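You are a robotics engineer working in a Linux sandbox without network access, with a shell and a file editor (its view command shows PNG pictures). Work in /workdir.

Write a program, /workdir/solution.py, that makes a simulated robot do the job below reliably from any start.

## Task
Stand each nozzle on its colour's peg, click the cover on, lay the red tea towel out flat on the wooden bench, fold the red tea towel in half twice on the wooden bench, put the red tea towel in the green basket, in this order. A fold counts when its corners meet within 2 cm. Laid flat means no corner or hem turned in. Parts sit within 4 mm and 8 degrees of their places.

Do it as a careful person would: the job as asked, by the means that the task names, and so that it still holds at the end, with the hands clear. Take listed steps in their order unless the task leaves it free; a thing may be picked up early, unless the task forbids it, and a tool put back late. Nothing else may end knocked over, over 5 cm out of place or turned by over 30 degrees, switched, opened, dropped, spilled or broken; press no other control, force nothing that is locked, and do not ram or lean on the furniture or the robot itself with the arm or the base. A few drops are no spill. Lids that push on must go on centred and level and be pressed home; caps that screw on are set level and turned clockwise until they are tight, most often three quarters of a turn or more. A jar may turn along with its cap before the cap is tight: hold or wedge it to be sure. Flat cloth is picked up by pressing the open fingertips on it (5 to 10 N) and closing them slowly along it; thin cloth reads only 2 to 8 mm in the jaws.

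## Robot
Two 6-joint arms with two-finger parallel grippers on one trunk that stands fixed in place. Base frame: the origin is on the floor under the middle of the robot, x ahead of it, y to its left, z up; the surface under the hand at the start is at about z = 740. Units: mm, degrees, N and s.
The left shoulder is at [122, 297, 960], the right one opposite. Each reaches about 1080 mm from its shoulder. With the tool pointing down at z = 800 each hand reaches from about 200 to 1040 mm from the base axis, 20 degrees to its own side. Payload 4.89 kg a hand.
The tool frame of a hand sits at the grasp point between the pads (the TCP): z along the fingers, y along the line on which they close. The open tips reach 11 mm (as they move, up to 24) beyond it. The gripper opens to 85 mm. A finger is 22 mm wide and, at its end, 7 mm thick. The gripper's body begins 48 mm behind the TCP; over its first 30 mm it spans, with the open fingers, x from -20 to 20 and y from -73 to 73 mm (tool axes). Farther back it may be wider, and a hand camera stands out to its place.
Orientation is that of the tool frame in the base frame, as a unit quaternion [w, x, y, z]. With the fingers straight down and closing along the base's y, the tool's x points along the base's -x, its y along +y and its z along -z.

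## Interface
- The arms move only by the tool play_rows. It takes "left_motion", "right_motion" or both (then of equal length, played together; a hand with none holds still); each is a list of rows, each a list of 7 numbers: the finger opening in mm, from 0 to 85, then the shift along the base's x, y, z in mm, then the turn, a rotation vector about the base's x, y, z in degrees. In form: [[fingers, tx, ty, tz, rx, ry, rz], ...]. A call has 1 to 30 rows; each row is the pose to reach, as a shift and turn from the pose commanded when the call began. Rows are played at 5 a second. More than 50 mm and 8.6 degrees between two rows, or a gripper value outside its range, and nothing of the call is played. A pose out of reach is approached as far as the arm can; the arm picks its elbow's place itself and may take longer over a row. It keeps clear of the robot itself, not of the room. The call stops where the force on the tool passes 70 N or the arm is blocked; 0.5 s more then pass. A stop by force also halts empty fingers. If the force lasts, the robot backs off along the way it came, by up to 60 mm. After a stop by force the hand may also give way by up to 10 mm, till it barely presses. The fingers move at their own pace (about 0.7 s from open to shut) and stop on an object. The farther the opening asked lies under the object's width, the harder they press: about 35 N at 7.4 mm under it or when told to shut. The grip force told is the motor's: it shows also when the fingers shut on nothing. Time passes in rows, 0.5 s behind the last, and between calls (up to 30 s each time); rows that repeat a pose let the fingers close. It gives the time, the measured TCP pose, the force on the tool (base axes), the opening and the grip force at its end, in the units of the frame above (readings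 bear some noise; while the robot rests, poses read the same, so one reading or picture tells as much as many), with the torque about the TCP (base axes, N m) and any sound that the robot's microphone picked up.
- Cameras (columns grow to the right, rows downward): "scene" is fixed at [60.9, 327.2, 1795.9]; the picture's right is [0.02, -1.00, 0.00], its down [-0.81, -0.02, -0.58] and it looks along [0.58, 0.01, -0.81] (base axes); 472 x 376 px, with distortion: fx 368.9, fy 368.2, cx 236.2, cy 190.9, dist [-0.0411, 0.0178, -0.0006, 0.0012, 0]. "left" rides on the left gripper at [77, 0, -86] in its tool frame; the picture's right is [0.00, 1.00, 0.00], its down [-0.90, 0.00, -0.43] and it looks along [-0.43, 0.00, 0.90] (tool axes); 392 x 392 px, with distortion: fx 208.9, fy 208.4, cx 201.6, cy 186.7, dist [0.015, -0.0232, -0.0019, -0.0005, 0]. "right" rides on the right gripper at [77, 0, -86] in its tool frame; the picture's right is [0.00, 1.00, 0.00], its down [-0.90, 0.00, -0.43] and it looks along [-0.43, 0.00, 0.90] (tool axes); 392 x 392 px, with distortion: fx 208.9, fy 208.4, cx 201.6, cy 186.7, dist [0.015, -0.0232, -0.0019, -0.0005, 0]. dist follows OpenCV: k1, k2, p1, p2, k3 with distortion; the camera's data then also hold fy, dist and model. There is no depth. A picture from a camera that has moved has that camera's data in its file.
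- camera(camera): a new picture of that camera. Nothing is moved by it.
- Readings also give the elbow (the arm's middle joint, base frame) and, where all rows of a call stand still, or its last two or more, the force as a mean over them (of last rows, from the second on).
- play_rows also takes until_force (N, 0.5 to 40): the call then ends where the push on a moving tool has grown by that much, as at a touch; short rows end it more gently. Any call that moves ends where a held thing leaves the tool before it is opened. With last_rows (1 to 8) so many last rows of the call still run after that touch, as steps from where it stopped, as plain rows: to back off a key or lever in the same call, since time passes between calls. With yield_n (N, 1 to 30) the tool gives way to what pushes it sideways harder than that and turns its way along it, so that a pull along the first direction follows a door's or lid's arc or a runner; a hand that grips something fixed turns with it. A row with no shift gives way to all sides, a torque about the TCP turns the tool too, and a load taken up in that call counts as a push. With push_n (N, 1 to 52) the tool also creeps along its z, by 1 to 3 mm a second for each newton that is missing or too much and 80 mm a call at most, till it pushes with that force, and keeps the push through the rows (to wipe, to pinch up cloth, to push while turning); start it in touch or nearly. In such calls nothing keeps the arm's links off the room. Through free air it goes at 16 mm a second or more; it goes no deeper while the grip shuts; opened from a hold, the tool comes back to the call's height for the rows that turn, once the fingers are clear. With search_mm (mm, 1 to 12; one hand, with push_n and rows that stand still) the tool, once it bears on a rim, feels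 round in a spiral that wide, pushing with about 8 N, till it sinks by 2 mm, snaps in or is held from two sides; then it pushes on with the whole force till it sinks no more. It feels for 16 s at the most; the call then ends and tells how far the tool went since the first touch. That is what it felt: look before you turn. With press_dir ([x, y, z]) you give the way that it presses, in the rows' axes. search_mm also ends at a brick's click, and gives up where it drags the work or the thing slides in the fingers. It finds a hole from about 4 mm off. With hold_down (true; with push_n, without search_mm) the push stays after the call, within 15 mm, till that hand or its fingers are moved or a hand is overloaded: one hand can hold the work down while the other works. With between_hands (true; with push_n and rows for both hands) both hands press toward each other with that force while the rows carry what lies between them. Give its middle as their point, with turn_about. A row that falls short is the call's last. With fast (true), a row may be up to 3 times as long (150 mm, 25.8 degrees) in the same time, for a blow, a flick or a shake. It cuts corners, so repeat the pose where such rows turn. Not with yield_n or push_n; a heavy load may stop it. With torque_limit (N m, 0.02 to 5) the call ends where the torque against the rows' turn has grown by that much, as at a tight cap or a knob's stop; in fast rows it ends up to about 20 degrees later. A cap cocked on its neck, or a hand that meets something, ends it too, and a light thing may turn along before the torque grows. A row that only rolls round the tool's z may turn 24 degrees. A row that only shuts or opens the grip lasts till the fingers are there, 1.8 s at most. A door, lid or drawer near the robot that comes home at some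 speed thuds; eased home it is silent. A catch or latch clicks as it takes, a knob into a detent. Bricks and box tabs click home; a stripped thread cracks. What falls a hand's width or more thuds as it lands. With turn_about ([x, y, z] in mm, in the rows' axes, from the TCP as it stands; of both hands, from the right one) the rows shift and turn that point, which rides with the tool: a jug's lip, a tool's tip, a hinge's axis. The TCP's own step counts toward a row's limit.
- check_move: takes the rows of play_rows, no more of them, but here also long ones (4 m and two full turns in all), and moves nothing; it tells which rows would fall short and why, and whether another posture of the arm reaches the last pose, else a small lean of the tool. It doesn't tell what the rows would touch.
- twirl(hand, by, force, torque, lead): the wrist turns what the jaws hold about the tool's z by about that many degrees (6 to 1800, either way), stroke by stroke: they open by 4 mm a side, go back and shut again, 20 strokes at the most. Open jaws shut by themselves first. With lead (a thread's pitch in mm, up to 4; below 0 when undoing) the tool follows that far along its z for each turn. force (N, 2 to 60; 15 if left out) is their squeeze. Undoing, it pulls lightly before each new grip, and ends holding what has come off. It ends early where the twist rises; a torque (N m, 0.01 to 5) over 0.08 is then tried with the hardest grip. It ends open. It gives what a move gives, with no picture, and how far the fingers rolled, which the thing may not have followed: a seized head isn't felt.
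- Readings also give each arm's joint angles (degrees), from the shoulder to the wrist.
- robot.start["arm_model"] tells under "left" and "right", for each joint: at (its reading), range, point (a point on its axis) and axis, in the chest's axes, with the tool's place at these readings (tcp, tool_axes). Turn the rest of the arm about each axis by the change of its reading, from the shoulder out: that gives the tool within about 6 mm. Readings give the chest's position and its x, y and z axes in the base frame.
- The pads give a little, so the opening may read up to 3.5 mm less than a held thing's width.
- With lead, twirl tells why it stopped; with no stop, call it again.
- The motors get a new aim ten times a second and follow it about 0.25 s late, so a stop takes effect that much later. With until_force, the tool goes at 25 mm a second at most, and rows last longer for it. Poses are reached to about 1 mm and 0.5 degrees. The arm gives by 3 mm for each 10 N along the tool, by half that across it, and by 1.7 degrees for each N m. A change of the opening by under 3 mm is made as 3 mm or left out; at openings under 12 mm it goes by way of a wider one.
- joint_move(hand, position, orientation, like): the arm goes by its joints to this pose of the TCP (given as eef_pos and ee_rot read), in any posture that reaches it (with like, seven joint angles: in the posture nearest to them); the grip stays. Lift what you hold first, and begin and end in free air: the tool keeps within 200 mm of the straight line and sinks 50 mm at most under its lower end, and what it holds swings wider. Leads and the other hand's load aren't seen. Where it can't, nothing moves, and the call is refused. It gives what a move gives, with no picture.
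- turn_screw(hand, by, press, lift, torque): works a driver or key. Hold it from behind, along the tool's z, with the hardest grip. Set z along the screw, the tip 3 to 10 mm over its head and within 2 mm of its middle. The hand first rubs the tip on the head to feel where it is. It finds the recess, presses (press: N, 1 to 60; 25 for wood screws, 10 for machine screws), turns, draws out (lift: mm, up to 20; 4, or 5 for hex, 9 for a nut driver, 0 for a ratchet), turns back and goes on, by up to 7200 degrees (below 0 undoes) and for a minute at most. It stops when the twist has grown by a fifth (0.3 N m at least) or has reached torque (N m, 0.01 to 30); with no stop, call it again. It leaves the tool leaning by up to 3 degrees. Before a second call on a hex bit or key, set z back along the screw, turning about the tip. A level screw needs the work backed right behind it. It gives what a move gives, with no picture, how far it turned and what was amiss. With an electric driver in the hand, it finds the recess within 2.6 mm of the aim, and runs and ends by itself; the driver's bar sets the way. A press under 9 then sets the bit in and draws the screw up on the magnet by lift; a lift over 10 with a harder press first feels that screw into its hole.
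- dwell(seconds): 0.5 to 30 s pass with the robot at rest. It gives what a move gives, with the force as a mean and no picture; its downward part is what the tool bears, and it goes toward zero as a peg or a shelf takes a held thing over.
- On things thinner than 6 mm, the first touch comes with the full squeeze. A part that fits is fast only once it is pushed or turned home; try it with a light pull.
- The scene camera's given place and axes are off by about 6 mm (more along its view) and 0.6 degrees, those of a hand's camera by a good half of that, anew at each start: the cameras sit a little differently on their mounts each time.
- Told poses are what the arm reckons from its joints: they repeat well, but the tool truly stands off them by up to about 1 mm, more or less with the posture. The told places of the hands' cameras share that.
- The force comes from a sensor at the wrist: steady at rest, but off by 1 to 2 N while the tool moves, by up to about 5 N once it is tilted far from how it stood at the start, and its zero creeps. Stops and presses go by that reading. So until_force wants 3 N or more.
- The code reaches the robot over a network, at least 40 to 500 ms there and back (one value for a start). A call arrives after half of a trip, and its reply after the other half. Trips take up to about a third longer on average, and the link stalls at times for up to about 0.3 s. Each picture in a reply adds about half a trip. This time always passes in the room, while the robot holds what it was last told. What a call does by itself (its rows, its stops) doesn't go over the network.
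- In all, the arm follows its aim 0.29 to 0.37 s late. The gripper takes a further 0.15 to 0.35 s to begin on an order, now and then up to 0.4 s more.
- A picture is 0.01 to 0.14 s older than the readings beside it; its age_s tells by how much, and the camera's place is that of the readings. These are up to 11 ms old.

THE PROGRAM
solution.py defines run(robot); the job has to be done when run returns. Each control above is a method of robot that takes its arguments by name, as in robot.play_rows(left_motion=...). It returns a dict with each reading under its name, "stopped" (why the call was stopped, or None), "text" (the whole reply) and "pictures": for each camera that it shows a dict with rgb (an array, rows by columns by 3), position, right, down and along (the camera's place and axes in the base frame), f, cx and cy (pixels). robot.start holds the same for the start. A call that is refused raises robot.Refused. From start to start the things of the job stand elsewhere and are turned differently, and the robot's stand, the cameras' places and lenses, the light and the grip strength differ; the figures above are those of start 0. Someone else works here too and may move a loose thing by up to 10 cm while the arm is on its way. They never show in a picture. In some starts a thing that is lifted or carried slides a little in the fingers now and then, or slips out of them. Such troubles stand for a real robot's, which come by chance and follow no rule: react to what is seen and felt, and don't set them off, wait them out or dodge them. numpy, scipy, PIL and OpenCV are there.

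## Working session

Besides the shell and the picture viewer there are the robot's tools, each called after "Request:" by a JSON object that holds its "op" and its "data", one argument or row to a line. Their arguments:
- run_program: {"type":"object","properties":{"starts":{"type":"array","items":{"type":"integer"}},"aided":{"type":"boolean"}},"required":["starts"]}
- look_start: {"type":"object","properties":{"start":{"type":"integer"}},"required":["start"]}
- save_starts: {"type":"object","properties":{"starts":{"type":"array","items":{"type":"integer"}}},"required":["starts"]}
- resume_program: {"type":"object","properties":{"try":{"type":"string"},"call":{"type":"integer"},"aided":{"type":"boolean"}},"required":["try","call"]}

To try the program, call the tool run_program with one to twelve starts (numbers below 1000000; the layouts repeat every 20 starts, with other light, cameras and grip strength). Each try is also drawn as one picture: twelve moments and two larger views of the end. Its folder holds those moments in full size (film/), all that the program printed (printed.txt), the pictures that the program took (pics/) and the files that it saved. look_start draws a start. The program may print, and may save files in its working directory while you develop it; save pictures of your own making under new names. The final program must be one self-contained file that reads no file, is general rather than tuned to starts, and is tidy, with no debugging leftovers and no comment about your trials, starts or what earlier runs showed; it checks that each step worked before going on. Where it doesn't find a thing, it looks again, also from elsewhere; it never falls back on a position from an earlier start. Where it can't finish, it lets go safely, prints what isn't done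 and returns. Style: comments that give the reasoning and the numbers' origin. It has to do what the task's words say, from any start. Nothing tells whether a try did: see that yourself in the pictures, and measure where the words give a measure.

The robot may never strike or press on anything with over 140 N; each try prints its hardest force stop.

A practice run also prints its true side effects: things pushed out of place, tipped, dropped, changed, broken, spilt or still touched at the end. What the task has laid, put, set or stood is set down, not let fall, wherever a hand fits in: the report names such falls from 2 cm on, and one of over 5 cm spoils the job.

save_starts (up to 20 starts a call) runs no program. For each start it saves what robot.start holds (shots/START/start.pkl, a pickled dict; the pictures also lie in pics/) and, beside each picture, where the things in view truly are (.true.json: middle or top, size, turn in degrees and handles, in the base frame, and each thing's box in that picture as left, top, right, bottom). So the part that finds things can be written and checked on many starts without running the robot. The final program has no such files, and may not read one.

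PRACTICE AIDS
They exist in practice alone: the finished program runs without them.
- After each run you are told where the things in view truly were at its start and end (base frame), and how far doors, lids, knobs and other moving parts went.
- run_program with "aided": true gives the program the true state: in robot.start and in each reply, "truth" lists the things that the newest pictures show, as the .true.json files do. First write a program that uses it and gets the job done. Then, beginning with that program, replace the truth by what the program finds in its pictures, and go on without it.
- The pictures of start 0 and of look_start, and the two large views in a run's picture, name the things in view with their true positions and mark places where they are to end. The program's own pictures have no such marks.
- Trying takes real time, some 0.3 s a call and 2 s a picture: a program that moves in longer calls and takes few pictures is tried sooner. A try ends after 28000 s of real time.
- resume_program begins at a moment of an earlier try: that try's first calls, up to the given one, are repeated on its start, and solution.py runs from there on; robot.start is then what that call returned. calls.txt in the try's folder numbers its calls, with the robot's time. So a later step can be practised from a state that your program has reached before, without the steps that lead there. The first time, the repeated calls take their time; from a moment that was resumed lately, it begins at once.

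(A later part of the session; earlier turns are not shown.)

```bash
cd /workdir; cat src/p2_see.py src/p5_basket.py src/p6_run.py
```

```text
# ------------------------------------------------------------------------------------ seeing bench and towel

# Sizes measured in pictures: the flat towel, and the rim of the basket with its height.
WIDTH, LENGTH = 292.0, 431.0
BASKET_SIZE, BASKET_HEIGHT = np.array([241.0, 308.0]), 38.0
CLOTH = BENCH + 2.0
OVERVIEW = BENCH + 365.0       # from here the camera sees 130 mm behind it, 400 mm to each side and far ahead

# The corners of a rectangle in the zone's axes: front near, front far, rear far, rear near.
CORNERS = np.array([(-1.0, -1.0), (1.0, -1.0), (1.0, 1.0), (-1.0, 1.0)])


def disc(radius):
    return cv2.getStructuringElement(cv2.MORPH_ELLIPSE, (2 * radius + 1, 2 * radius + 1))


def opened(mask, radius):
    return cv2.morphologyEx(mask.astype(np.uint8), cv2.MORPH_OPEN, disc(radius)) > 0


def closed(mask, radius):
    return cv2.morphologyEx(mask.astype(np.uint8), cv2.MORPH_CLOSE, disc(radius)) > 0


def grown(mask, radius):
    return cv2.dilate(mask.astype(np.uint8), disc(radius)) > 0


def largest_patch(mask):
    labels, count = ndimage.label(mask)
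    return ndimage.binary_fill_holes(labels == 1 + np.argmax(np.bincount(labels.ravel())[1:])) if count else mask


class Zone:
    """Axes on the bench.  The first runs along the front edge, away from the robot; the second leads inward."""

    FIRST, SHAPE = np.array([-330, -120]), (940, 720)      # the part that plans show, at 1 mm a pixel
    LOOKOUT = np.array([-90.0, 215.0])                     # where the camera stands to see all of the flat towel

    def __init__(self, origin, inward, tray=-300.0):
        self.origin, self.inward, self.along = np.asarray(origin, float), inward, inward + 90
        self.tray = tray                                   # how far along the edge the tray reaches
        self.axes = direction(np.array([self.along, self.inward]))
        self.grid = self.to_base(self.FIRST + np.moveaxis(np.indices(self.SHAPE), 0, -1))

    @classmethod
    def seen_from(cls, xy, yaw):
        """Stand-in axes for a camera at xy with this heading, while the bench's edge is not known."""
        return cls(xy - cls.LOOKOUT @ direction(np.array([yaw, yaw - 90])), yaw - 90)

    def to_base(self, local):
        return self.origin + np.asarray(local, float) @ self.axes

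    def to_local(self, xy):
        return (np.asarray(xy, float)[..., :2] - self.origin) @ self.axes.T

    def points(self, mask):
        return np.argwhere(mask) + self.FIRST.astype(float)

    def pick(self, image, local, order=1):
        """Values of a plan's image at points of the zone."""
        where = np.moveaxis(np.atleast_2d(local) - self.FIRST, -1, 0)
        return ndimage.map_coordinates(image, where, order=order).reshape(np.shape(local)[:-1])


class Plan:
    """A view redrawn from above and sorted by colour ratios, which shade does not change.

    Against the wood, log(red / green) is 0.7 higher on the towel's checks and 0.5 lower on the basket, and
    log(green / blue) is some 0.2 lower all over the towel and on the floor.
    """

    def __init__(self, view, zone, z=CLOTH):
        self.view, self.zone = view, zone
        self.rgb = view.sample(view.rgb, at(zone.grid, z))
        self.seen = ~grown(~self.rgb.any(axis=2), 4)
        self.light = np.log(cv2.GaussianBlur(self.rgb.astype(np.float32), (0, 0), 1.3) + 6)
        red, yellow = self.light[..., 0] - self.light[..., 1], self.light[..., 1] - self.light[..., 2]
        red -= np.median(red[self.seen])
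        yellow -= np.percentile(yellow[self.seen & (np.abs(red) < 0.15)], 75)
        # Bench and floor, without what is coloured and without the black fingers.
        green = self.light[..., 1]
        self.plain = self.seen & ~grown((np.abs(red) > 0.25) | (green < np.median(green[self.seen]) - 0.7), 8)
        self.green = opened(self.seen & (red < -0.3), 3)
        # The pink stripes count only next to the checks, and a blurred edge only up to half its height.
        pink = red - yellow
        checks = largest_patch(closed(opened(self.seen & (pink > 0.5) & (red > 0.2), 1), 11))
        stripes = (red > 0.07) & (pink > 0.26) & (pink > 0.5 * cv2.dilate(pink, disc(3))) & grown(checks, 18)
        self.cloth = largest_patch(closed(checks | opened(stripes, 1), 9))


def box_round(points):
    """Centre, lengthwise direction (leading inward), length and width of the least rectangle round points."""
    centre, (first, second), angle = cv2.minAreaRect(np.asarray(points, np.float32))
    lengthwise = direction(angle if first > second else angle + 90)
    return np.array(centre), lengthwise * (1 if lengthwise[1] > 0 else -1), max(first, second), min(first, second)


class Towel:
    """The towel's outline in the zone's axes."""

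    def __init__(self, plan, least=0.08):
        self.plan, self.zone = plan, plan.zone
        self.share = plan.cloth.sum() / (WIDTH * LENGTH)
        if self.share < least:
            raise Failed("the towel was not found")
        self.depth = cv2.distanceTransform(plan.cloth.astype(np.uint8), cv2.DIST_L2, 5)
        self.outline = self.zone.points(plan.cloth & (self.depth < 1.5))
        self.centre, self.lengthwise, self.length, self.width = box_round(self.outline)
        self.crosswise = -left_of(self.lengthwise)
        self.corners = np.array([self.corner(signs) for signs in CORNERS])

    def inside(self, local):
        """How far points lie inside the outline."""
        return self.zone.pick(self.depth, local, order=0)

    def tip(self, way):
        return self.outline[np.argmax(self.outline @ way)]

    def side(self, sign, start, stop):
        """A line through the near (-1) or far (1) side of the outline between two distances from the edge.

        Returns the point at which it meets the edge, and its direction, leading inward.
        """
        rows = [row for row in np.arange(int(start), stop, 3) if (self.outline[:, 1] == row).any()]
        if len(rows) < 8:
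            raise Failed("the towel does not lie as expected")
        slope, offset = np.polyfit(rows, [sign * (sign * self.outline[self.outline[:, 1] == row, 0]).max() for row in rows], 1)
        return np.array([offset, 0.0]), unit([slope, 1])

    def corner(self, signs):
        """The outermost point toward a corner of the box, without the mask's rounding and the picture's blur."""
        ways = signs[:, None] * np.array([self.crosswise, self.lengthwise])
        reach = self.outline @ ways.T
        near = distance(reach, reach[np.argmax(reach.sum(axis=1))]) < 12
        return (reach[near].max(axis=0) - [0.5, 2]) @ ways


def front_edge(plans, around, case, robot):
    """A point on the bench's edge near `around` and the heading into the bench, both in the base frame.

    Of the lines that part the case from the robot, it is the strongest one that two plans show in the same place.
    Joints and shadows on the floor lie lower, so they shift from one plan to the other.
    """
    zone = plans[0].zone
    near = plans[0].plain & plans[1].plain & (distance(zone.grid, around) < 330)
    near[1::2] = near[:, 1::2] = False
    first, second = [np.stack(np.gradient(cv2.GaussianBlur(plan.light, (0, 0), 2), axis=(0, 1)), axis=-1)[near] @ zone.axes
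                     for plan in plans]
    cells, offsets, best = zone.grid[near] - around, np.arange(-330.0, 331, 2), (0.0, 0.0, 0.0)
    for inward in range(360):
        way = direction(inward)
        parts = ((robot - around) @ way < offsets - 80) & (offsets < (case - around) @ way - 80)
        if parts.any():
            # The edge changes the log of the light by 0.02 to 0.05 a millimetre, the grain by a tenth of that.
            shared = np.minimum((first @ way * (second @ way)).sum(axis=1) / 0.03 ** 2, 1)
            rows = np.round((cells @ way + 330) / 2).astype(int)
            score = parts * np.bincount(rows, shared, 331) / (np.bincount(rows, minlength=331) + 40)
            best = max(best, (score.max(), offsets[np.argmax(score)], inward))
    score, offset, inward = best
    trace("edge", score, offset, inward)
    if score < 0.15:
        raise Failed("the bench's edge was not found")
    return refine_edge(plans[0], around + offset * direction(inward), inward)


def refine_edge(plan, point, inward):
    """Fit a rough edge to the steepest change of colour, station by station."""
    stations, steps = np.arange(-200.0, 201, 5), np.arange(-14.0, 14.1, 0.5)
    for _ in range(2):
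        across, along = direction(inward), direction(inward + 90)
        places = plan.zone.to_local(point + steps[None, :, None] * across + stations[:, None, None] * along)
        change = np.linalg.norm([ndimage.gaussian_filter(plan.zone.pick(channel, places), (1, 3), order=(0, 1))
                                 for channel in np.moveaxis(plan.light, -1, 0)], axis=0)
        free = plan.zone.pick(plan.plain.astype(float), places).min(axis=1) > 0.5
        good = free & (change.max(axis=1) > 0.005)
        if good.sum() < 20:
            raise Failed("the bench's edge was not found")
        found = steps[change.argmax(axis=1)][good]
        shift, slope = least_squares(lambda line: line[0] + line[1] * stations[good] - found, [0, 0], loss="cauchy").x
        point, inward = point + shift * across, inward - np.degrees(np.arctan(slope))
    return point, inward


def tray_side(plan, case):
    """How far along the edge the tray reaches.  The wood's grain runs that way, so only the rim draws a line."""
    places = np.stack(np.meshgrid(np.arange(case[0], case[0] + 190), case[1] + np.arange(-200.0, 40, 2)), axis=-1)
    slope = np.abs(ndimage.gaussian_filter1d(plan.zone.pick(plan.light[..., 1], places), 1.5, axis=1, order=1))
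    free = plan.zone.pick((plan.seen & ~grown(plan.cloth | ~plan.seen, 12)).astype(float), places) > 0.5
    lines = np.flatnonzero(((slope > 0.025) & free).sum(axis=0) > 0.6 * len(places))
    return case[0] + max(lines[-1] if len(lines) else 0, CASE_RADIUS + 10)


class Basket:
    """The basket's rim in the zone's axes, from a view that looks at it along the front edge."""

    def __init__(self, view, zone):
        self.view = view
        # The towel may hide its middle, so all large green patches on this side of the tray count.
        labels, _ = ndimage.label(Plan(view, zone, BENCH + BASKET_HEIGHT).green)
        green = zone.points((labels > 0) & (np.bincount(labels.ravel()) > 1500)[labels])
        green = green[green[:, 0] > zone.tray + 50]
        if len(green) < 0.2 * BASKET_SIZE.prod():
            raise Failed("the basket was not found")
        centre, self.lengthwise, length, width = box_round(green)
        self.crosswise = -left_of(self.lengthwise)
        self.size = width, length
        if not (-10 < width - BASKET_SIZE[0] < 30 and abs(length - BASKET_SIZE[1]) < 15):
            raise Failed("the basket was not found")
        # The outside of the near wall widens the green patch, so the far side is the one to go by.
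        self.centre = centre + self.crosswise * (width - BASKET_SIZE[0]) / 2
        # Its corners are rounded to 25 mm.
        self.near = self.centre[0] - 25 - (BASKET_SIZE / 2 - 25) @ np.abs([self.crosswise[0], self.lengthwise[0]])

    def holds(self, points):
        return (np.abs((points - self.centre) @ np.array([self.crosswise, self.lengthwise]).T) < BASKET_SIZE / 2).all()


# ------------------------------------------------------------------------------------------------------- basket

GRIP = 30.0       # the folded towel is held this near its corners, so that they cannot part
SKEW = 30.0       # and with the fingers turned toward its middle, which also spares the arm's reach
TILT = hanging_tilt(PACK, GRIP)


def way_down(bench, centre, lengthwise, skew):
    """Poses that lay the hanging towel down round `centre`, far end first.

    At the end the hand is steep enough for its body to clear the basket's rim.
    """
    yaw = 90 - heading(lengthwise) + TILT
    return [bench.tips(centre + ahead * direction(90 - yaw), height, pitch, yaw, skew - TILT) for ahead, height, pitch in
            [(80, 300, 20), (100, 250, 20), (90, 210, 20), (50, 165, 25), (-65, 62, 50), (-100, 29, 55)]]


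def way_into(bench, basket, skew, shift=0.0):
    """The way down into the basket, or None if it is out of reach.  The floor has 29 mm to spare round the towel."""
    centre = basket.centre + [shift, 0] - 14 * basket.crosswise - 8 * basket.lengthwise
    poses = way_down(bench, centre, basket.lengthwise, skew)
    return poses if all(bench.arm.reaches(*pose) for pose in poses) else None


def fetch_basket(bench):
    """Slide the basket back to its place, or as little nearer as the arm needs."""
    basket = bench.basket()
    for _ in range(3):
        back = 10 - bench.basket_shift if bench.basket_shift > 25 else 0
        shift = next((by for by in back - np.arange(0, 150, 5) if way_into(bench, basket, SKEW - 3, by)), None)
        trace("fetch", bench.basket_shift, shift)
        if shift is None:
            break
        if shift == 0:
            return basket
        # Another 5 mm cover the error of the next look.
        basket = bench.shift_basket(basket, shift - 5)
    raise Failed("the basket could not be brought within reach")


def open_end_out(bench, basket):
    """Slide the folded towel until its open end stands out over the edge.  Returns the place to hold and its direction."""
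    pack = bench.towel()
    # The robot's body leaves more room for a skewed hand farther along the edge.
    here, last = pack.corners[0, 0] + GRIP, basket.near - 19 - PACK[0] + GRIP
    along = next((along for along in np.arange(here, last, 20) if bench.easy_skew(along - 5, SKEW) == SKEW), last)
    if along > here + 15:
        spot = pack.centre + 25 * pack.crosswise
        bench.slide(spot, spot + [along - here, 0], pack.crosswise, 90 - heading(pack.lengthwise))
        pack = bench.towel()
    length = None
    for count in range(4):
        foot, inward = pack.side(-1, 20, 150)
        sideward = -left_of(inward)
        across, reach = (pack.outline - foot) @ sideward, (pack.outline - foot) @ inward
        # The end droops once it overhangs, so from then on it is told from the fold at the rear.
        rear = np.median(reach[(abs(across - 50) < 25) & (reach > 120)])
        length = length or rear - np.percentile(reach[(abs(across - 35) < 20) & (reach < reach.min() + 40)], 30)
        hold = foot + inward * (rear - length) + GRIP * sideward
        trace("open end", hold, inward * 57.3, length)
        if count == 3 or hold[1] < 1 - OVERHANG:
            break
        spot = hold + 55 * inward + 45 * sideward
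        bench.slide(spot, spot - [0, hold[1] + OVERHANG + 3], inward, 90 - heading(inward))
        pack = bench.towel()
    return hold, inward


def carry_to_basket(bench, basket):
    """Take the folded towel by its corners and lay it in the basket, or back on the bench if that has been moved away."""
    arm, tips = bench.arm, bench.tips
    hold, inward = open_end_out(bench, basket)
    square = 90 - heading(inward)
    skew = bench.easy_skew(hold[0], SKEW + square)
    start = bench.take_hem(hold[0], skew)
    if start is None:
        return
    rel(bench, 'held')
    # The wrist is nearly straight here and its joints swing fast, so the hand leaves the edge slowly and unturned.
    held = arm.go(tips(start, 14, LEVEL, 0, skew), tips(start + [0, 12], 45, LEVEL, 0, skew), step=10, rest=0)
    skew -= square
    lift = [tips(start + ahead * direction(90 - square - TILT), height, pitch, square + TILT, skew - TILT)
            for ahead, height, pitch in [(45, 110, 20), (110, 210, 30), (150, 300, 30)]]
    # From here the camera sees the basket on both sides of the hanging towel.
    lookouts = [tips(basket.centre - [back, 0], 300, 70, 0, skew - TILT) for back in (165, 200, 235, 270)]
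    if not (held and arm.go(*lift, next((pose for pose in lookouts if arm.reaches(*pose)), lookouts[-1]), step=20, rest=3)):
        return
    try:
        poses = way_into(bench, Basket(arm.look(), bench.zone), skew)
    except Failed:
        poses = None
    trace("carry", skew, square, poses is not None)
    poses = poses or way_down(bench, np.array([bench.zone.tray + 110, 135]), direction(90), skew)
    if arm.go(poses[0], step=20, rest=5):
        arm.go(*poses[1:], step=15)
    rel(bench, 'down')
    arm.grip(16)
    back = arm.commanded - 45 * arm.axes[:, 2]
    arm.go((back, None), (back + 120 * UP, None), step=15, rest=0)


def put_in_basket(bench):
    for _ in range(3):
        carry_to_basket(bench, fetch_basket(bench))
        basket = bench.basket()
        towel = Towel(Plan(basket.view, bench.zone, BENCH + 12))
        spread_now(bench.zone, 'END', basket.centre)
        if basket.holds(towel.outline):
            return
        if basket.holds(towel.centre):
            raise Failed("the towel lies on the basket's rim")
    raise Failed("the towel could not be put in the basket")


def return_basket(bench):
    """Leave the basket within 35 mm of where it was found."""
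    for _ in range(3):
        if bench.basket_shift > 35:
            bench.shift_basket(bench.basket(), -bench.basket_shift)
        elif bench.basket_shift < -35:
            bench.push_basket(bench.basket(), -bench.basket_shift)


# ------------------------------------------------------------------------------------------------------ the job

def leave(arm, bench):
    """Set down whatever the hand still holds, and lift it clear."""
    if arm.asked_gap < 30 and arm.gap > CLOTH_GAP:
        arm.go((arm.commanded + 25 * UP, None), step=10)
        if bench and bench.zone.to_local(arm.position)[1] < 60:
            # Let go in front of the bench, the towel would fall to the floor.
            height = max(arm.position[2] - BENCH, 150)
            arm.go((at(arm.position[:2], BENCH + height), None), bench.tips((0, 200), height, 45), step=20)
        arm.move((at(arm.position[:2], BENCH + 15), None), step=5, rest=0, until_force=4)
        arm.grip(min(arm.gap + 14, 85))
        arm.go((arm.commanded - 40 * arm.axes[:, 2], None), step=15)
    arm.go((at(arm.position[:2], max(arm.position[2], CLEAR + 80)), None))


def run(robot):
    arm, bench = Arm(robot, "left"), None
    to_do = ["stand the nozzles on their pegs", "click the cover on", "lay the towel flat", "fold it twice",
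             "put it in the basket"]
    try:
        park(Arm(robot, "right"))
        case, cover = stand_nozzles(arm)
        to_do.pop(0)
        case = click_cover(arm, case, cover)
        to_do.pop(0)
        bench = Bench(arm, case)
        bench.make_room()
        towel = lay_flat(bench)
        to_do.pop(0)
        if fold_twice(bench, towel):
            to_do.pop(0)
        put_in_basket(bench)
        to_do.pop()
    except (Failed, robot.Refused) as problem:
        print("Stopped:", problem)
        trace("FAILED", problem)
    for tidy_up in (lambda: leave(arm, bench), lambda: bench and return_basket(bench)):
        try:
            tidy_up()
        except (Failed, robot.Refused) as problem:
            print("Could not tidy up:", problem)
    print("Not done: " + "; ".join(to_do) if to_do else "Done.")
    trace("TODO", to_do)
```

```bash
cd /workdir; cat dev/hook.py dev/t5.py dev/t3.py dev/vf.sh dev/tab3.py; ls dev; ls -d */ | head -30
```

```text
np.set_printoptions(precision=1, suppress=True, linewidth=200)
import os, sys, pickle
_ARM = []; _N = [0]; _T = {}; _B = {}
def trace(*a):
    def f(x):
        return ('%.2f' % x) if isinstance(x, float) else x
    print('[%.0f]' % (_ARM[0].reply['clock'] if _ARM else 0), *map(f, a), file=open('trace.txt', 'a'))
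def start_no():
    return int(os.getcwd().split('start')[-1])
_init = Arm.__init__
def _init2(self, robot, hand):
    _init(self, robot, hand)
    if hand == 'left': _ARM[:] = [self]
Arm.__init__ = _init2
def _look2(self):
    rep = self.robot.camera(camera=self.hand)
    _T.clear(); _T.update({t['name']: t for t in rep.get('truth') or []}); _B.update(_T)
    return View(rep['pictures'][self.hand], self.mount)
Arm.look = _look2
def _dump(view, z, o, tag):
    cv2.imwrite('v%02d.jpg' % _N[0], o)
    pickle.dump(dict(picture=view.picture, mount=_ARM[0].mount, zone=(z.origin, z.inward, z.tray), truth=dict(_T), tag=tag), open('v%02d.pkl' % _N[0], 'wb'))
    _N[0] += 1
_tinit = Towel.__init__
def _tinit2(t, plan, **k):
    _tinit(t, plan, **k); z = plan.zone; tag = sys._getframe(2).f_code.co_name[:9]
    o = plan.rgb[:, :, ::-1].copy(); o[plan.cloth & (t.depth < 1.5)] = (0, 255, 0)
    px = lambda q: (int(q[1] - z.FIRST[1]), int(q[0] - z.FIRST[0]))
    txt = '%s %.2f' % (tag, t.share); w = _T.get('red tea towel')
    if w:
        c = z.to_local(w['own_corners'])
        for i, q in enumerate(c):
            cv2.circle(o, px(q), 4, (255, 0, 0), -1); cv2.putText(o, str(i), px(q + [-6, 4]), 0, 0.9, (255, 0, 0), 2)
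        txt += ' T%.2f z%d' % (w['lies_open'], w['top_z'] - 740)
        trace('TOWEL', _N[0], tag, c.round().astype(int).tolist(), [int(q[2] - 740) for q in w['own_corners']], w['lies_open'], int(w['top_z'] - 740), 'seen %.3f %.0f %.0f' % (t.share, t.length, t.width), t.corners.round().astype(int).tolist())
    else:
        trace('TOWEL', _N[0], tag, 'seen %.3f %.0f %.0f' % (t.share, t.length, t.width), t.corners.round().astype(int).tolist())
    o = o[80:620, 20:660].copy(); cv2.putText(o, txt, (28, 525), 0, 1.1, (0, 255, 255), 2)
    _dump(plan.view, z, o, tag)
Towel.__init__ = _tinit2
_binit = Basket.__init__
def _binit2(b, view, z):
    pickle.dump(dict(picture=view.picture, mount=_ARM[0].mount, zone=(z.origin, z.inward, z.tray), truth=dict(_T)), open('b%03d.pkl' % _ARM[0].reply['clock'], 'wb'))
    _binit(b, view, z); w = _T.get('towel basket'); be = _B.get('wooden bench')
    trace('BASKET', b.centre, np.array(b.size), w and b.centre - z.to_local(w['top']), w and wrap(heading(b.lengthwise @ z.axes) - w['yaw'] - 90, 180), 'zone', be and (z.origin - be['top'][:2]) @ direction(np.array([45., -45.])).T, wrap(z.inward), z.tray)
Basket.__init__ = _binit2
def snap(tag, rgb=None):
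    "a hand picture into the v series"
    v = _ARM[0].look(); o = cv2.resize(v.rgb[30:361, :, ::-1], (640, 540), interpolation=cv2.INTER_CUBIC)
    cv2.putText(o, tag, (28, 525), 0, 1.1, (0, 255, 255), 2); cv2.imwrite('v%02d.jpg' % _N[0], o)
    pickle.dump(dict(picture=v.picture, mount=_ARM[0].mount, truth=dict(_T), tag=tag), open('v%02d.pkl' % _N[0], 'wb')); _N[0] += 1
    return v
def scene_shot(zone, tag, local=(0, 200)):
    rep = _ARM[0].robot.camera(camera='scene'); p = rep['pictures']['scene']; T = {t['name']: t for t in rep.get('truth') or []}
    w = T.get('red tea towel')
    if w: trace('SCENE', tag, np.c_[zone.to_local(w['own_corners']), np.array(w['own_corners'])[:, 2] - 740].round().astype(int).tolist())
    v = View(p, np.zeros(6)); u, w = v.pixels(at(zone.to_base(local), 780)).astype(int)
    o = cv2.resize(p['rgb'][max(w - 72, 0):w + 72, max(u - 85, 0):u + 85, ::-1], (640, 540), interpolation=cv2.INTER_CUBIC)
    cv2.putText(o, tag, (28, 525), 0, 1.1, (0, 255, 255), 2)
    cv2.imwrite('v%02d.jpg' % _N[0], o); _N[0] += 1
P = {}
def spread_now(z, tag, origin=0):
    w = _T.get('red tea towel')
    if not w: return
    c = np.array(w['own_corners'])
    trace('SPREAD', tag, '%.0f %.0f' % (distance(c[:, None, :2], c[:, :2]).max(), distance(c[:, None], c).max()), np.c_[z.to_local(c) - origin, c[:, 2] - 740].round().astype(int).tolist(), w['lies_open'], int(w['top_z'] - 740))
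_move = Arm.move
def _move2(self, *w, **k):
    st = _move(self, *w, **k); goal = np.asarray(w[-1][0], float)
    if not k.get('until_force') and not k.get('push_n') and k.get('rest', 1) and (st or distance(self.position, goal) > 8):
        trace('SHORT', sys._getframe(2).f_code.co_name, st, self.position - goal, self.reply[self.hand + '_joint angles'], self.reply['text'][-200:].replace('\n', ' '))
    return st
Arm.move = _move2
def rel(bench, tag):
    "true corners from the fingertips, in the zone's axes"
    arm = bench.arm; T = {t['name']: t for c in ('left',) for t in arm.robot.camera(camera=c).get('truth') or []}
    w = T.get('red tea towel'); tip = arm.position + 24 * arm.axes[:, 2]
    if w:
        c = np.array(w['own_corners']) - tip; trace('REL', tag, np.c_[c[:, :2] @ bench.zone.axes.T, c[:, 2]].round().astype(int).tolist())


def guarded(f):
    def g(robot):
        try: f(robot)
        except Exception:
            import traceback; trace('CRASH', traceback.format_exc()[-500:].replace('\n', ' | '))
    return g
run = guarded(run)
@guarded
def run(robot):
    arm = Arm(robot, "left")
    park(Arm(robot, "right"))
    case = find_case(arm); calibrate(arm, case); case = find_case(arm, case.centre)
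    bench = Bench(arm, case)
    pushed = bench.make_room()
    towel = lay_flat(bench)
    P.update(peek=1)
    towel = fold_twice(bench, towel)
    spread_now(bench.zone, 'folded'); trace('pack', towel.length, towel.width)
cd /workdir; for r in "$@"; do for d in $(ls -d runs/${r}_start* | sort -t t -k3 -n); do echo -n "${d#runs/}: "; grep -hE "SPREAD (folded|END)|free end|pack|through|FAILED|TODO|SHORT|CRASH" $d/trace.txt | grep -v TOWEL | sed -e 's/^\[[0-9]*\] \([^T]\)/\1/' -e 's/SPREAD \([A-Za-z]* [0-9]* [0-9]*\).*/\1/' -e 's/free end.*\] \([0-9]*\).*/w \1/' -e 's/, /,/g' -e 's/  */ /g' -e 's/\.[0-9][0-9]//g' | cut -c1-${W:-200} | tr '\n' ';'; echo; done; done
import sys,glob,re,ast,numpy as np
np.set_printoptions(precision=0,suppress=True,sign=' ')
def corners(l): return np.array(ast.literal_eval(re.search(r'\[\[.*?\]\]',l).group(0)),float)
f=lambda v:'('+','.join('%3.0f'%x for x in v)+')'
for r in sys.argv[1:]:
  for d in sorted(glob.glob(f'runs/{r}_start*'),key=lambda d:int(d.split('start')[-1])):
    L=open(d+'/trace.txt').read().split('\n'); out=[]; seen=False
    for i,l in enumerate(L):
        if 'REL far' in l: c=corners(l); out.append('far'+f(c[3,:2])); seen=True
        elif ' turned ' in l:
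            m=re.findall(r'\[([^\]]*)\]',l); mir=np.array(m[1].split(),float); est=np.array(m[2].split(),float); out.append('mir'+f(mir))
        elif 'SPREAD held' in l: c=corners(l); out.append('c2'+f(c[2])+' err'+f(est-c[2,:2])+' d'+f(c[3]-c[2]))
        elif 'TOWEL' in l and 'doubled_h' in l: c=corners(l); z=ast.literal_eval(re.search(r'\]\] (\[.*?\])',l).group(1)); out.append('>'+f([*(c[3]-c[2]),z[3]-z[2]]))
        elif 'REL held' in l and seen: c=corners(l); out.append('grip'+f([c[2,1]])+f(c[3]-c[2])+L[i-1].split()[3]); 
        elif 'REL drawn' in l: c=corners(l); out.append('e'+f((c[1]-c[0])[:2])); seen=False
        elif 'SPREAD folded' in l or 'SPREAD END' in l: out.append('/'.join(l.split()[3:5]))
    print(d[5:].replace('_start','/').ljust(6),*out)
base.py
calls.py
cam.py
e1.py
e2.py
e3.py
e4.py
e5.py
e6.py
e7.py
e8.py
edge.py
f0.py
f1.py
f10.py
f2.py
f3.py
f4.py
f5.py
f6.py
f7.py
f8.py
f9.py
from.py
ft.sh
g1.py
g10.py
g11.py
g12.py
g2.py
g3.py
g4.py
g5.py
g6.py
g7.py
g8.py
g9.py
grid.py
hook.py
kin.py
last.sh
layouts.py
lib.py
mk.sh
mkf.sh
mont.py
off.py
old_p3.py
old_p4.py
pics.py
q.py
r1.py
r2.py
rows.py
rs.py
show.py
snaps.py
sum.py
t1.py
t2.py
t3.py
t4.py
t5.py
tab.py
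tab2.py
tab3.py
tv.py
v2.sh
vb.sh
vf.sh
vr.sh
zoom.py
__pycache__/
dev/
old/
pics/
runs/
shots/
src/
start0/
tmp/
```

```bash
cd /workdir; cat src/p1_case.py
```

```text
# ------------------------------------------------------------------------------------------- nozzles and cover

# Sizes of the parts, measured in close pictures.  Profiles are (height, radius) from the foot up.
TRAY = BENCH + 4.0
CASE_FLOOR = TRAY + 16.0
CASE_RADIUS = 65.0
RING = 38.8                                             # the six pegs stand on a ring of this radius
PEG = [(0, 16.0), (0.1, 10.0), (26, 3.0)]               # on its coloured disc
NOZZLE = [(0, 15.5), (8, 15.5), (10, 14.0), (44, 6.0)]
COVER_HEIGHT = 81.0                                     # with the knob
KNOB_RADIUS, KNOB_HEIGHT = 12.0, 16.0

# Hue range and least saturation of each paint; wood and the steel tray stay under a saturation of 0.45.
PAINTS = {"red": (-20, 9, 0.42), "orange": (10, 32, 0.55), "yellow": (37, 70, 0.45),
          "green": (95, 175, 0.28), "blue": (200, 242, 0.35), "purple": (250, 330, 0.28)}


def paint_blobs(view, colour):
    """Masks of the separate patches of one paint."""
    low, high, saturation = PAINTS[colour]
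    hsv = view.hsv()
    mask = ((hsv[..., 0] - low) % 360 < high - low) & (hsv[..., 1] > saturation) & (hsv[..., 2] > 0.1)
    labels, count = ndimage.label(ndimage.binary_opening(mask))
    sizes = np.bincount(labels.ravel())
    blobs = []
    for label in range(1, count + 1):
        if 30 < sizes[label] < 9000:
            # The parts are nearly convex, and the hull takes in a nozzle's dark mouth.
            hull = cv2.convexHull(cv2.findNonZero((labels == label).astype(np.uint8)))
            blob = cv2.fillConvexPoly(np.zeros(mask.shape, np.uint8), hull, 1) > 0
            if sizes[label] > 0.6 * blob.sum():
                blobs.append(blob)
    return blobs


def middle_of(mask):
    moments = cv2.moments(mask.astype(np.float32))
    return np.array([moments["m10"], moments["m01"]]) / max(moments["m00"], 1e-9)


def silhouette(view, foot, profile, axis=UP):
    """How a turned solid with its foot at this point looks in the view."""
    across = unit(np.cross(axis, [0.6, 0.8, 0.001]))
    ring = direction(np.arange(0, 360, 12)) @ np.array([across, np.cross(axis, across)])
    rims = [view.pixels(foot + height * np.asarray(axis) + radius * ring) for height, radius in profile]
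    fine = np.zeros([3 * size for size in view.rgb.shape[:2]], np.uint8)
    for pair in zip(rims, rims[1:]):
        hull = cv2.convexHull(np.round((np.vstack(pair) * 3 + 1) * 16).astype(np.int32))
        cv2.fillConvexPoly(fine, hull, 255, shift=4)
    return cv2.resize(fine, view.rgb.shape[1::-1], interpolation=cv2.INTER_AREA).astype(np.float32) / 255


def overlap(model, mask):
    return float(np.minimum(model, mask).sum() / max(np.maximum(model, mask).sum(), 1))


def fit_upright(view, blob, z, profile):
    """Where an upright solid on the plane z stands if the blob is its picture, and how well the shapes agree."""
    seen = view.on_plane(middle_of(blob), z + 10)
    xy = seen.copy()
    for _ in range(3):
        model = silhouette(view, at(xy, z), profile)
        if model.sum() < 10:
            return xy, 0.0
        xy = xy + seen - view.on_plane(middle_of(model), z + 10)
    return xy, overlap(silhouette(view, at(xy, z), profile), blob)


def disc_centre(view, xy):
    """Centre a guess on the rim of a peg's disc, where the colour changes fastest toward the white floor."""
    rgb = view.rgb.astype(np.float32) + 4
    tint = rgb / rgb.sum(axis=2, keepdims=True)
    spokes, radii = direction(np.arange(0, 360, 10)), np.arange(12.0, 20.1, 0.5)
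    for _ in range(4):
        samples = view.sample(tint, at(xy + radii[None, :, None] * spokes[:, None], CASE_FLOOR))
        change = (np.diff(samples, axis=1) ** 2).sum(axis=2) + 1e-12
        rim = change @ (radii[1:] - 0.25) / change.sum(axis=1)
        xy = xy + 2 * (rim - rim.mean()) @ spokes / len(spokes)
    return xy


class Case:
    """The case as one view shows it: its `centre` and each colour's `peg`."""

    def __init__(self, view, blobs):
        self.view = view
        self.seen = {colour: fit_upright(view, blob, CASE_FLOOR, PEG)[0] for colour, blob in blobs.items()}
        self.from_above = distance(view.position[:2], np.mean(list(self.seen.values()), axis=0)) < 25
        if self.from_above:
            self.seen = {colour: disc_centre(view, xy) for colour, xy in self.seen.items()}
        self.centre = np.mean(list(self.seen.values()), axis=0)
        # The pegs make a regular hexagon, which averages out the error of each.
        angles = {colour: heading(xy - self.centre) for colour, xy in self.seen.items()}
        phase = heading(direction(6 * np.array(list(angles.values()))).sum(axis=0)) / 6
        self.peg = {colour: self.centre + RING * direction(angle - wrap(angle - phase, 60))
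                    for colour, angle in angles.items()}
        self.error = max(distance(self.peg[colour], self.seen[colour]) for colour in self.peg)

    def mouth(self, colour):
        """Brightness at the place of a seated nozzle's tip, over that of the paint round it."""
        value = self.view.hsv()[..., 2]
        tip = np.array([circle(self.peg[colour], CASE_FLOOR + NOZZLE[-1][0], radius) for radius in (0.5, 1.5, 2.5)])
        paint = circle(self.peg[colour], CASE_FLOOR + 10, 12.5)[None]
        return float(np.percentile(self.view.sample(value, tip), 20) / np.median(self.view.sample(value, paint)))

    def empty(self):
        """Colours with no nozzle seated: a nozzle shows its dark mouth, where a bare peg is as bright as its disc."""
        return [colour for colour in PAINTS if self.mouth(colour) > 0.65]

    def stands_in(self, view):
        """Whether a later view shows the filled case unmoved.  A held cover may veil half of the nozzles."""
        misses = [min([distance(fit_upright(view, blob, CASE_FLOOR, NOZZLE)[0], peg) for blob in paint_blobs(view, colour)] + [99])
                  for colour, peg in self.peg.items()]
        trace("through cover", np.array(misses))
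        return sorted(misses)[2] < 4


def case_in(view):
    """Six patches of different paints on a ring of the right size, or None."""
    blobs = {colour: sorted(paint_blobs(view, colour), key=np.sum, reverse=True) for colour in PAINTS}
    if not all(blobs.values()):
        return None
    spots = {colour: np.array([view.on_plane(middle_of(blob), CASE_FLOOR + 8) for blob in found])
             for colour, found in blobs.items()}
    best = None
    for four in itertools.product(*(spots[colour] for colour in ("yellow", "green", "blue", "purple"))):
        rough = np.mean(four, axis=0)
        if distance(four, rough).max() > 1.5 * RING:
            continue
        # Of each paint take the largest patch there; the pale rim of the orange disc can pass for red.
        chosen = {colour: blobs[colour][np.argmax(distance(spots[colour], rough) < 1.7 * RING)] for colour in PAINTS}
        case = Case(view, chosen)
        # The leaflet's drawing of the case stands high over the bench, so its ring comes out too wide.
        if case.error < (best.error if best else 6):
            best = case
    return best


SURVEY = BENCH + 340.0     # the fingers pass over the leaflet, the tallest thing on the bench (265 mm)
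CLEAR = BENCH + 120.0      # the fingers pass over the cover on its case (90 mm)


def search_places(arm):
    """Places all over the arm's reach; a picture from the survey height covers some 600 mm."""
    return [arm.axis + reach * direction(angle)
            for reach, angle in [(450, -22), (450, 15), (650, -15), (480, -45), (650, 15), (450, 50)]]


def measure_case(arm, near, yaw=None, z=CLEAR + 25):
    """The case from straight above, if it is about there."""
    yaw = arm.outward(near) if yaw is None else yaw
    for _ in range(3):
        # The picture ends 16 degrees behind the vertical, so stand back a little to keep every tip in it.
        case = case_in(arm.look_down_on(near - 6 * direction(yaw), z, yaw))
        if case is None or case.from_above:
            return case
        near = case.centre
    return None


def find_case(arm, near=None, yaw=None):
    """Measure the case where it last was, or else search for it from high up."""
    case = None if near is None else measure_case(arm, near, yaw)
    for place in search_places(arm):
        if case:
            break
        rough = case_in(arm.look_down_on(place, SURVEY, height=SURVEY))
        case = rough and measure_case(arm, rough.centre)
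    if case is None:
        raise Failed("the nozzle case was not found")
    return case


def calibrate(arm, case):
    """Find how the camera sits on its mount (some 3 mm off its told place) from four views of the pegs.

    Turning the hand round the case tells the camera's shift, and a second height tells its tilt.
    """
    middle = arm.outward(case.centre)
    cases = [case] + [measure_case(arm, case.centre, middle + turn, z)
                      for z, turn in [(CLEAR + 10, 95), (CLEAR + 130, 30), (CLEAR + 10, -75)]]
    cases = [other for other in cases if other and distance(other.centre, case.centre) < 15]
    colours = list(PAINTS)
    pixels = [other.view.pixels(at([other.seen[colour] for colour in colours], CASE_FLOOR)) for other in cases]

    def misfit(values):
        mount, pegs = values[:6], at(values[6:].reshape(6, 2), CASE_FLOOR)
        errors = [(View(other.view.picture, mount).pixels(pegs) - seen).ravel() / 0.4
                  for other, seen in zip(cases, pixels)]
        return np.concatenate(errors + [mount / [3, 3, 3, 0.4, 0.4, 0.4]])

    guess = np.concatenate([arm.mount] + [case.peg[colour] for colour in colours])
    fit = least_squares(misfit, guess, loss="soft_l1")
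    arm.mount = fit.x[:6]
    trace("calibration", arm.mount, len(cases), np.sqrt(np.mean(fit.fun ** 2)) * 0.4, fit.x[6:].reshape(6, 2).mean(0),
          distance(fit.x[6:].reshape(6, 2), fit.x[6:].reshape(6, 2).mean(0)))


def loose_nozzles(view, colour, case, least):
    """Places outside the case where the view may show the nozzle of this colour standing."""
    blobs, places = paint_blobs(view, colour), []
    for blob in blobs:
        xy, agreement = fit_upright(view, blob, TRAY, NOZZLE)
        if agreement > least and CASE_RADIUS + 8 < distance(xy, case.centre) < 450:
            # A red check of the towel has others round it; a nozzle stands alone.
            around = silhouette(view, at(xy, TRAY + 10), [(0, 42), (1, 42)]) > 0.5
            if sum((other & around).any() for other in blobs) == 1:
                places.append(xy)
    return places


def agreed(sightings):
    """A place that two views give alike.  What is drawn on the leaflet stands higher and shifts between views."""
    for first, second in itertools.combinations(sightings, 2):
        for p, q in itertools.product(first, second):
            if distance(p, q) < 5:
                return (p + q) / 2
    return None


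def find_cover(views, case, near=None):
    """The clear cover shows by its edges only: search for the centre round which its circles fit all views."""
    rims = [(TRAY, CASE_RADIUS, 1.0), (TRAY + COVER_HEIGHT, KNOB_RADIUS, 0.6),
            (TRAY + COVER_HEIGHT - KNOB_HEIGHT, KNOB_RADIUS, 0.4)]
    middle, half = (case.centre, 380) if near is None else (near, 120)
    steps = np.arange(-half, half + 1.0)
    grid = middle + np.stack(np.meshgrid(steps, steps), axis=-1)
    score = np.zeros(grid.shape[:2], np.float32)
    for view in views:
        grey = np.log(cv2.cvtColor(view.rgb, cv2.COLOR_RGB2GRAY).astype(np.float32) + 8)
        for z, radius, weight in rims:
            plan = cv2.GaussianBlur(view.sample(grey, at(grid, z)), (0, 0), 1.5)
            dx, dy = cv2.Sobel(plan, -1, 1, 0) / 8, cv2.Sobel(plan, -1, 0, 1) / 8
            # Edge directions with doubled angles, so that light-to-dark and dark-to-light count alike; faint
            # edges count nearly as much as strong ones.
            strength = dx * dx + dy * dy + 0.006 ** 2
            span = np.arange(-radius - 4, radius + 5)
            x, y = np.meshgrid(span, span)
            band = np.exp(-0.5 * (np.hypot(x, y) - radius) ** 2)
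            band *= weight / band.sum() / np.maximum(x * x + y * y, 1)
            score += cv2.filter2D((dx * dx - dy * dy) / strength, -1, band * (x * x - y * y))
            score += cv2.filter2D(2 * dx * dy / strength, -1, band * 2 * x * y)
    score[distance(grid, case.centre) < 2 * CASE_RADIUS - 8] = 0
    peak = np.unravel_index(np.argmax(score), score.shape)
    return grid[peak], float(score[peak] / len(views))


def grasp_yaw(arm, xy, obstacles):
    """The heading that keeps the open fingers and their links farthest from (centre, radius) obstacles."""
    def room(yaw):
        hand = xy + np.outer([-55, -30, 30, 55], direction(yaw + 90))
        return min([distance(hand, centre).min() - radius for centre, radius in obstacles] + [45])
    middle = arm.outward(xy)
    return max(middle + np.arange(-90, 90, 5), key=lambda yaw: room(yaw) - 0.02 * abs(yaw - middle))


def survey_tray(arm, case, colours):
    """Places of the loose nozzles and of the cover.  Views are added round the case until all are seen twice."""
    back = unit(arm.axis - case.centre)
    views, sightings = [], {colour: [] for colour in colours}
    # The camera looks ahead, so it stands on the robot's side of what it is to see.
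    for nearer, side in [(190, 60), (190, -60), (90, 0), (270, 0), (140, 150), (140, -170), (0, -70), (0, 70)]:
        place = case.centre + nearer * back + side * left_of(back)
        place = arm.axis + unit(place - arm.axis) * max(distance(place, arm.axis), 300)
        views.append(arm.look_down_on(place, SURVEY - 30, gap=85, height=SURVEY - 30))
        for colour in colours:
            sightings[colour].append(loose_nozzles(views[-1], colour, case, 0.52))
        places = {colour: agreed(sightings[colour]) for colour in colours}
        places = {colour: xy for colour, xy in places.items() if xy is not None}
        cover, score = find_cover(views[-2:], case)
        trace("survey", list(places), cover, score)
        if len(views) > 1 and len(places) == len(colours) and score > 0.9:
            break
    return places, cover


def pick_nozzle(arm, colour, xy, yaw, case):
    """Take the nozzle by its foot, the only part of it that is not a cone.  Returns whether it is held."""
    gap = 42.0
    for turn in (0, 90, 45):
        axes = downward(arm.easy_yaw(xy, yaw + turn))
        arm.travel(at(xy, TRAY + 100), axes, CLEAR, gap)
        # It may have been moved while the arm was on its way.
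        seen = [place for place in loose_nozzles(arm.look(), colour, case, 0.68) if distance(place, xy) < 10]
        if not seen:
            return False
        trace(colour, "nozzle", seen[0], distance(seen[0], xy))
        xy = seen[0]
        # The foot is only 8 mm high, so feel for the surface.  An early touch is the tray's rim or a neighbour.
        touch = at(xy, TRAY + tip_reach(gap))
        arm.move((touch + 55 * UP, axes), (touch + 11 * UP, axes), step=20)
        arm.move((touch - 8 * UP, axes), step=3, rest=0, until_force=4)
        trace("touch", arm.position - touch)
        if arm.position[2] < touch[2] + 2:
            arm.move((at(xy, arm.position[2] + 2.5), axes), rest=0)
            if 26 < arm.grip(20) < 33:
                return True
            arm.grip(gap)
    return False


def place_nozzle(arm, colour, case):
    """Lower the held nozzle over its peg.  Returns the case as last seen."""
    def yaw():
        # The nozzles leave 8 mm between neighbours, so one finger goes inside the ring and one outside.
        return arm.easy_yaw(case.centre, heading(case.peg[colour] - case.centre) + 90)

    case = find_case(arm, case.centre, yaw())
    trace("case", case.centre, case.error, np.array([case.mouth(c) * 10 for c in PAINTS]), arm.gap)
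    if arm.gap < 26:
        return case
    axes = downward(yaw())
    seat = at(case.peg[colour], CASE_FLOOR + 1 + tip_reach(31))
    arm.travel(seat + 45 * UP, axes, CLEAR - 20)
    arm.move((seat + 14 * UP, axes), step=15)
    arm.move((seat - 4 * UP, axes), step=3, rest=0, until_force=4)
    trace("set", arm.position - seat, arm.gap)
    arm.grip(41)
    arm.move((arm.position + 55 * UP, None), step=20, rest=0)
    return case


def stand_nozzles(arm):
    """Returns the filled case and where the cover was seen."""
    case = find_case(arm)
    calibrate(arm, case)
    case = find_case(arm, case.centre)
    for _ in range(4):
        places, cover = survey_tray(arm, case, case.empty())
        for colour in list(places):
            xy = places.pop(colour)
            obstacles = [(other, 16) for other in places.values()] + [(cover, CASE_RADIUS), (case.centre, 45)]
            if pick_nozzle(arm, colour, xy, grasp_yaw(arm, xy, obstacles), case):
                case = place_nozzle(arm, colour, case)
        case = find_case(arm, case.centre)
        trace("case", case.centre, case.error, np.array([case.mouth(c) * 10 for c in PAINTS]))
        if not case.empty():
            return case, cover
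    raise Failed("no nozzle stands on these pegs: " + ", ".join(case.empty()))


def locate_cover(arm, case, near):
    """The loose cover from straight above.  If it is not where it was seen, the tray is surveyed again."""
    for _ in range(5):
        cover, score = find_cover([arm.look_down_on(near, CLEAR + 40, gap=60)], case, near)
        trace("cover", cover, score)
        if score > 0.8 and distance(cover, near) < 6:
            return cover
        near = cover if score > 0.6 else survey_tray(arm, case, [])[1]
    raise Failed("the cover was not found")


def take_knob(arm, xy, foot):
    """Grip the knob of the cover whose rim stands at the height `foot`.  Returns whether it is held."""
    yaw = arm.outward(xy)
    knob = at(xy, foot + COVER_HEIGHT - KNOB_HEIGHT + 2 + tip_reach(2 * KNOB_RADIUS))
    # Each grip centres the cover along the line on which the fingers close, so two at right angles centre it fully.
    arm.travel(knob, downward(yaw + 45), CLEAR + 10, gap=45)
    arm.grip(15)
    arm.grip(45)
    arm.go((knob, downward(yaw - 45)))
    return holds_knob(arm.grip(0))


def holds_knob(gap):
    return abs(gap - 2 * KNOB_RADIUS) < 4


def press_cover(arm, case, height):
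    """Set the held cover on the case and press it home.  Returns whether its catch was heard to snap."""
    # The cover's rim rides 9.5 mm over the tray on the case's catch, which takes about 30 N.
    seat = at(case.centre, TRAY + 9.5 + COVER_HEIGHT - KNOB_HEIGHT + 2 + tip_reach(2 * KNOB_RADIUS))
    if not (arm.go((at(case.centre, height), None), step=25) and arm.go((seat + 14 * UP, None), step=12)):
        return False
    arm.move((seat - 8 * UP, None), step=3, until_force=5)
    trace("cover touch", arm.position - seat, arm.gap)
    if arm.position[2] > seat[2] + 3.5:
        return False
    for push in (20, 36, 45):
        arm.play([(0, arm.commanded, arm.axes)] * 7, push_n=push)
        trace("push", push, arm.position - seat, arm.force, arm.reply.get("heard"))
        if "snap" in str(arm.reply.get("heard")):
            return True
    return False


def click_cover(arm, case, near):
    """Carry the cover over the nozzles and click it on.  Returns the case as last seen."""
    for _ in range(4):
        near = locate_cover(arm, case, near)
        if take_knob(arm, near, TRAY):
            taken = arm.commanded, arm.axes
            lifted = taken[0][2] + 75      # the rim clears the nozzles' tips, 60 mm over the tray
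            arm.go((at(near, lifted), None), step=15)
            view = arm.look_down_on(case.centre, lifted, height=lifted)
            if case.stands_in(view) and holds_knob(arm.gap) and press_cover(arm, case, lifted):
                arm.grip(45)
                arm.go((at(case.centre, CLEAR + 30), None), rest=0)
                return case
            if holds_knob(arm.gap):
                arm.travel(taken[0] + 10 * UP, taken[1], lifted)
                arm.move((taken[0] - 8 * UP, None), step=3, until_force=4)
        arm.grip(45)
        case = find_case(arm, case.centre)
    raise Failed("the cover did not click on")


def park(arm):
    """Draw the idle hand up and back along its own arm, out of the other one's way."""
    goal = arm.axis + 400 * unit(arm.position[:2] - arm.axis)
    arm.travel(at(goal, SURVEY + 30), arm.axes, SURVEY + 30)
```

```bash
cd /workdir; cat dev/q.py dev/rs.py dev/g8.py dev/g9.py dev/calls.py dev/snaps.py dev/mkf.sh; python3 dev/tab3.py 076 090 | cut -c1-250
```

```text
"usage: q.py test 'python list of dicts' : build solution.py and set the queue of variants for the next resumes"
import sys,json,glob,os
n=max(int(os.path.basename(d)[:3]) for d in glob.glob('/workdir/runs/*'))+1
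json.dump(dict(first=n,v=eval(sys.argv[2])),open('/workdir/tmp/queue.json','w'))
os.system('cd /workdir; cat src/p*.py dev/hook.py dev/rs.py dev/%s.py > solution.py; python3 -m py_compile solution.py'%sys.argv[1]); print('first',n)
import glob, json
def resumed(robot, run=None):
    run = run or json.load(open('/workdir/tmp/queue.json'))['v'][0]['run']
    "a Bench rebuilt from the last plan of an earlier try, and the next variant of the queue"
    arm = Arm(robot, 'left'); fs = sorted(glob.glob('/workdir/runs/%s_start%d/v*.pkl' % (run, start_no())))
    d = [d for d in (pickle.load(open(f, 'rb')) for f in fs) if 'zone' in d][-1]
    arm.mount = d['mount']; bench = Bench.__new__(Bench); bench.arm = arm; bench.zone = Zone(*d['zone'])
    bench.case = np.array([bench.zone.tray - 85, 277.])
    n = int(os.getcwd().split('/')[-1][:3]); q = json.load(open('/workdir/tmp/queue.json'))
    v = q['v'][(n - q['first']) % len(q['v'])]; trace('VARIANT', v)
    return bench, v
far_corner_out = lambda bench, towel: front_corners(towel)
Bench.draw_in = lambda self, towel, middle: towel
@guarded
def run(robot):
    bench, v = resumed(robot); P.update(v, peek=1)
    towel = fold_twice(bench, bench.towel()); spread_now(bench.zone, 'folded'); trace('pack', towel.length, towel.width)
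@guarded
def run(robot):
    bench, v = resumed(robot); P.update(v, peek=1); arm = bench.arm
    push = [float(l.split()[-1]) for l in open('/workdir/runs/%s_start%d/trace.txt' % (v['run'], start_no())) if ' room ' in l][0]
    bench.basket_shift = v.get('shift', max(push, 0))
    put_in_basket(bench); return_basket(bench); trace('shift', bench.basket_shift)
"usage: calls.py run pattern [nth] : the call number at which the nth matching trace line was written"
import sys,glob,re
for d in sorted(glob.glob(f'/workdir/runs/{sys.argv[1]}_start*'),key=lambda d:int(d.split('start')[-1])):
    L=[l for l in open(d+'/trace.txt') if re.search(sys.argv[2],l)]; k=int(sys.argv[3]) if len(sys.argv)>3 else 0
    if len(L)<=max(k,0): continue
    t=float(L[k][1:L[k].index(']')]); C=[l.split() for l in open(d+'/calls.txt')]
    c=[x for x in C if x[3]=='play_rows' and float(x[1])<t+0.6][-1]; print(d.split('/')[-1],c[0],c[1])
"usage: snaps.py x0 x1 y0 y1 scale percol run/start/view ... : raw picture crops"
import sys,pickle,cv2,numpy as np
x0,x1,y0,y1=map(int,sys.argv[1:5]); s=float(sys.argv[5]); n=int(sys.argv[6]); ims=[]
for it in sys.argv[7:]:
    r,st,v=it.split('/'); d=pickle.load(open(f'/workdir/runs/{r}_start{st}/v{int(v):02d}.pkl','rb'))
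    im=cv2.resize(d['picture']['rgb'][y0:y1,x0:x1,::-1],None,fx=s,fy=s,interpolation=cv2.INTER_CUBIC)
    cv2.putText(im,it+' '+d['tag'],(3,14),0,.5,(0,255,255),1); ims.append(im)
while len(ims)%n: ims.append(ims[0]*0)
M=np.vstack([np.hstack(ims[i:i+n]) for i in range(0,len(ims),n)]); cv2.imwrite('/workdir/tmp/a.png',M); print(M.shape)
mkf() { cat src/p0_head.py src/p1_case.py src/p2_cloth.py dev/hook.py dev/f0.py dev/$1.py > solution.py; }
076/0  far( 23,-12) mir( 17, 10) c2(-175, -1,  4) err(  5, -1) d( -3,  1, 16) >(  1,  0, 14) grip(  2)( -2,  2, 11)2.40 e(  7,  3) 7/14
076/1  far( 24,-15) mir( 17, 11) c2(-168, -8,  0) err(  3,  1) d( -5,  2, 19) >(  5, -3, 23) grip( -5)(  0,  3, 18)2.40 e(  6,  0) 9/15
076/3  far( 23,-13) mir( 17, 10) c2(-167, -8,  1) err(  4,  1) d( -6,  3, 18) >(  1,  2, 19) grip( -7)( -3,  5, 12)2.40 e(  7,  2) 5/12
076/5  far( 24,-14) mir( 17, 10) c2(-164, -5,  5) err(  5, -3) d( -1, -7, 15) >(  2, -8, 18) grip(  1)( -4, -5, 12)2.40 e( 13, -3) 13/16
076/9  far( 24,-11) mir( 17,  4) c2(-174, -4,  3) err(  5, -4) d( -3, -5, 15) >(  7,-15, 17) grip(  2)(  3, -8, 16)2.40 e( 22,-13) 26/26
076/13 far( 24,-11) mir( 17,  9) c2(-149, -1,  7) err(  7, -4) d( -2, -1, 12) >(  5, -7, 17) >( 12, -7, 26) grip(  1)(  4, -3, 14)2.30 e(  8,  2) 7/13
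076/16 far( 23,-13) mir( 17, 10) c2(-187, -9, -3) err(  6, -6) d( -2, -2, 23) >( 15, -9, 28) >( 14, -7, 26) grip( -4)(  2,  5, 22)2.40 e(  4,  0) 5/12
076/19 far( 23,-12) mir( 17,  7) c2(-173, -8,  0) err(  4, -1) d( -2, -4, 19) >(  6, -9, 21) grip( -6)( -1,  0, 20)2.40 e( 14, -8) 14/15
090/21 far( 24,-12) mir( 17, 13) c2(-165, -5,  0) err(  5,  1) d( -3,  5, 18) >(  6,  6, 28) grip(  0)(  2,  5, 23)2.40 e(  9,  3) 8/12 8/12
090/22 far( 23,-17) mir( 17, 17) c2(-172, -3,  3) err(  4,  0) d(  1,  8, 30) >(  6,  1, 21) >( 10, -1, 27) grip( -6)(  3,  4, 18)2.30 e(  5,  0) 9/17 12/20
090/26 far( 24, -8) mir( 17, 11) c2(-166, -4,  1) err(  2,  0) d( -6,  7, 17) >(  5,  7, 20) >(  5, 10, 23) grip( -5)(  1, 10, 12)2.30 e(  1,  6) 8/13 9/11
090/27 far( 21,-12) mir( 17, 13) c2(-153, -7,  0) err(  6, -7) d( -4, -2, 19) >(  9, -9, 23) >( 23,-17, 33) grip( -4)(  1, -2, 18)2.90 e( 33,-16) 37/37 103/103
090/28 far( 25, -7) mir( 17,  7) c2(-156,  2,  5) err(  2,  1) d( -2,  9, 23) >(  9,  2, 24) >( 15,  1, 31) grip( -5)(  5,  6, 19)2.50 e(  2,  6) 9/13 9/12
090/30 far( 24,-15) mir( 17, 14) c2(-179, -1,  7) err(  6, -1) d( -3,  5, 13) >(  5,  2, 14) grip(  3)(  2,  5, 14)1.60 e(159,-61)
090/31 far( 23,-12) mir( 17, 15) c2(-194, -6,  0) err(  2, -3) d( -5,  5, 18) >(  0,  3, 23) >(  1, 10, 16) grip( -4)( -3, 11, 11)2.40 e( -9,  6) 13/20 16/22
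090/34 far( 23,-13) mir( 17, 16) c2(-167, -8, -1) err(  3,  1) d( -6,  9, 21) >(  1,  5, 21) grip( -6)( -3,  8, 12)2.30 e(  5,  4) 9/13 9/14
```

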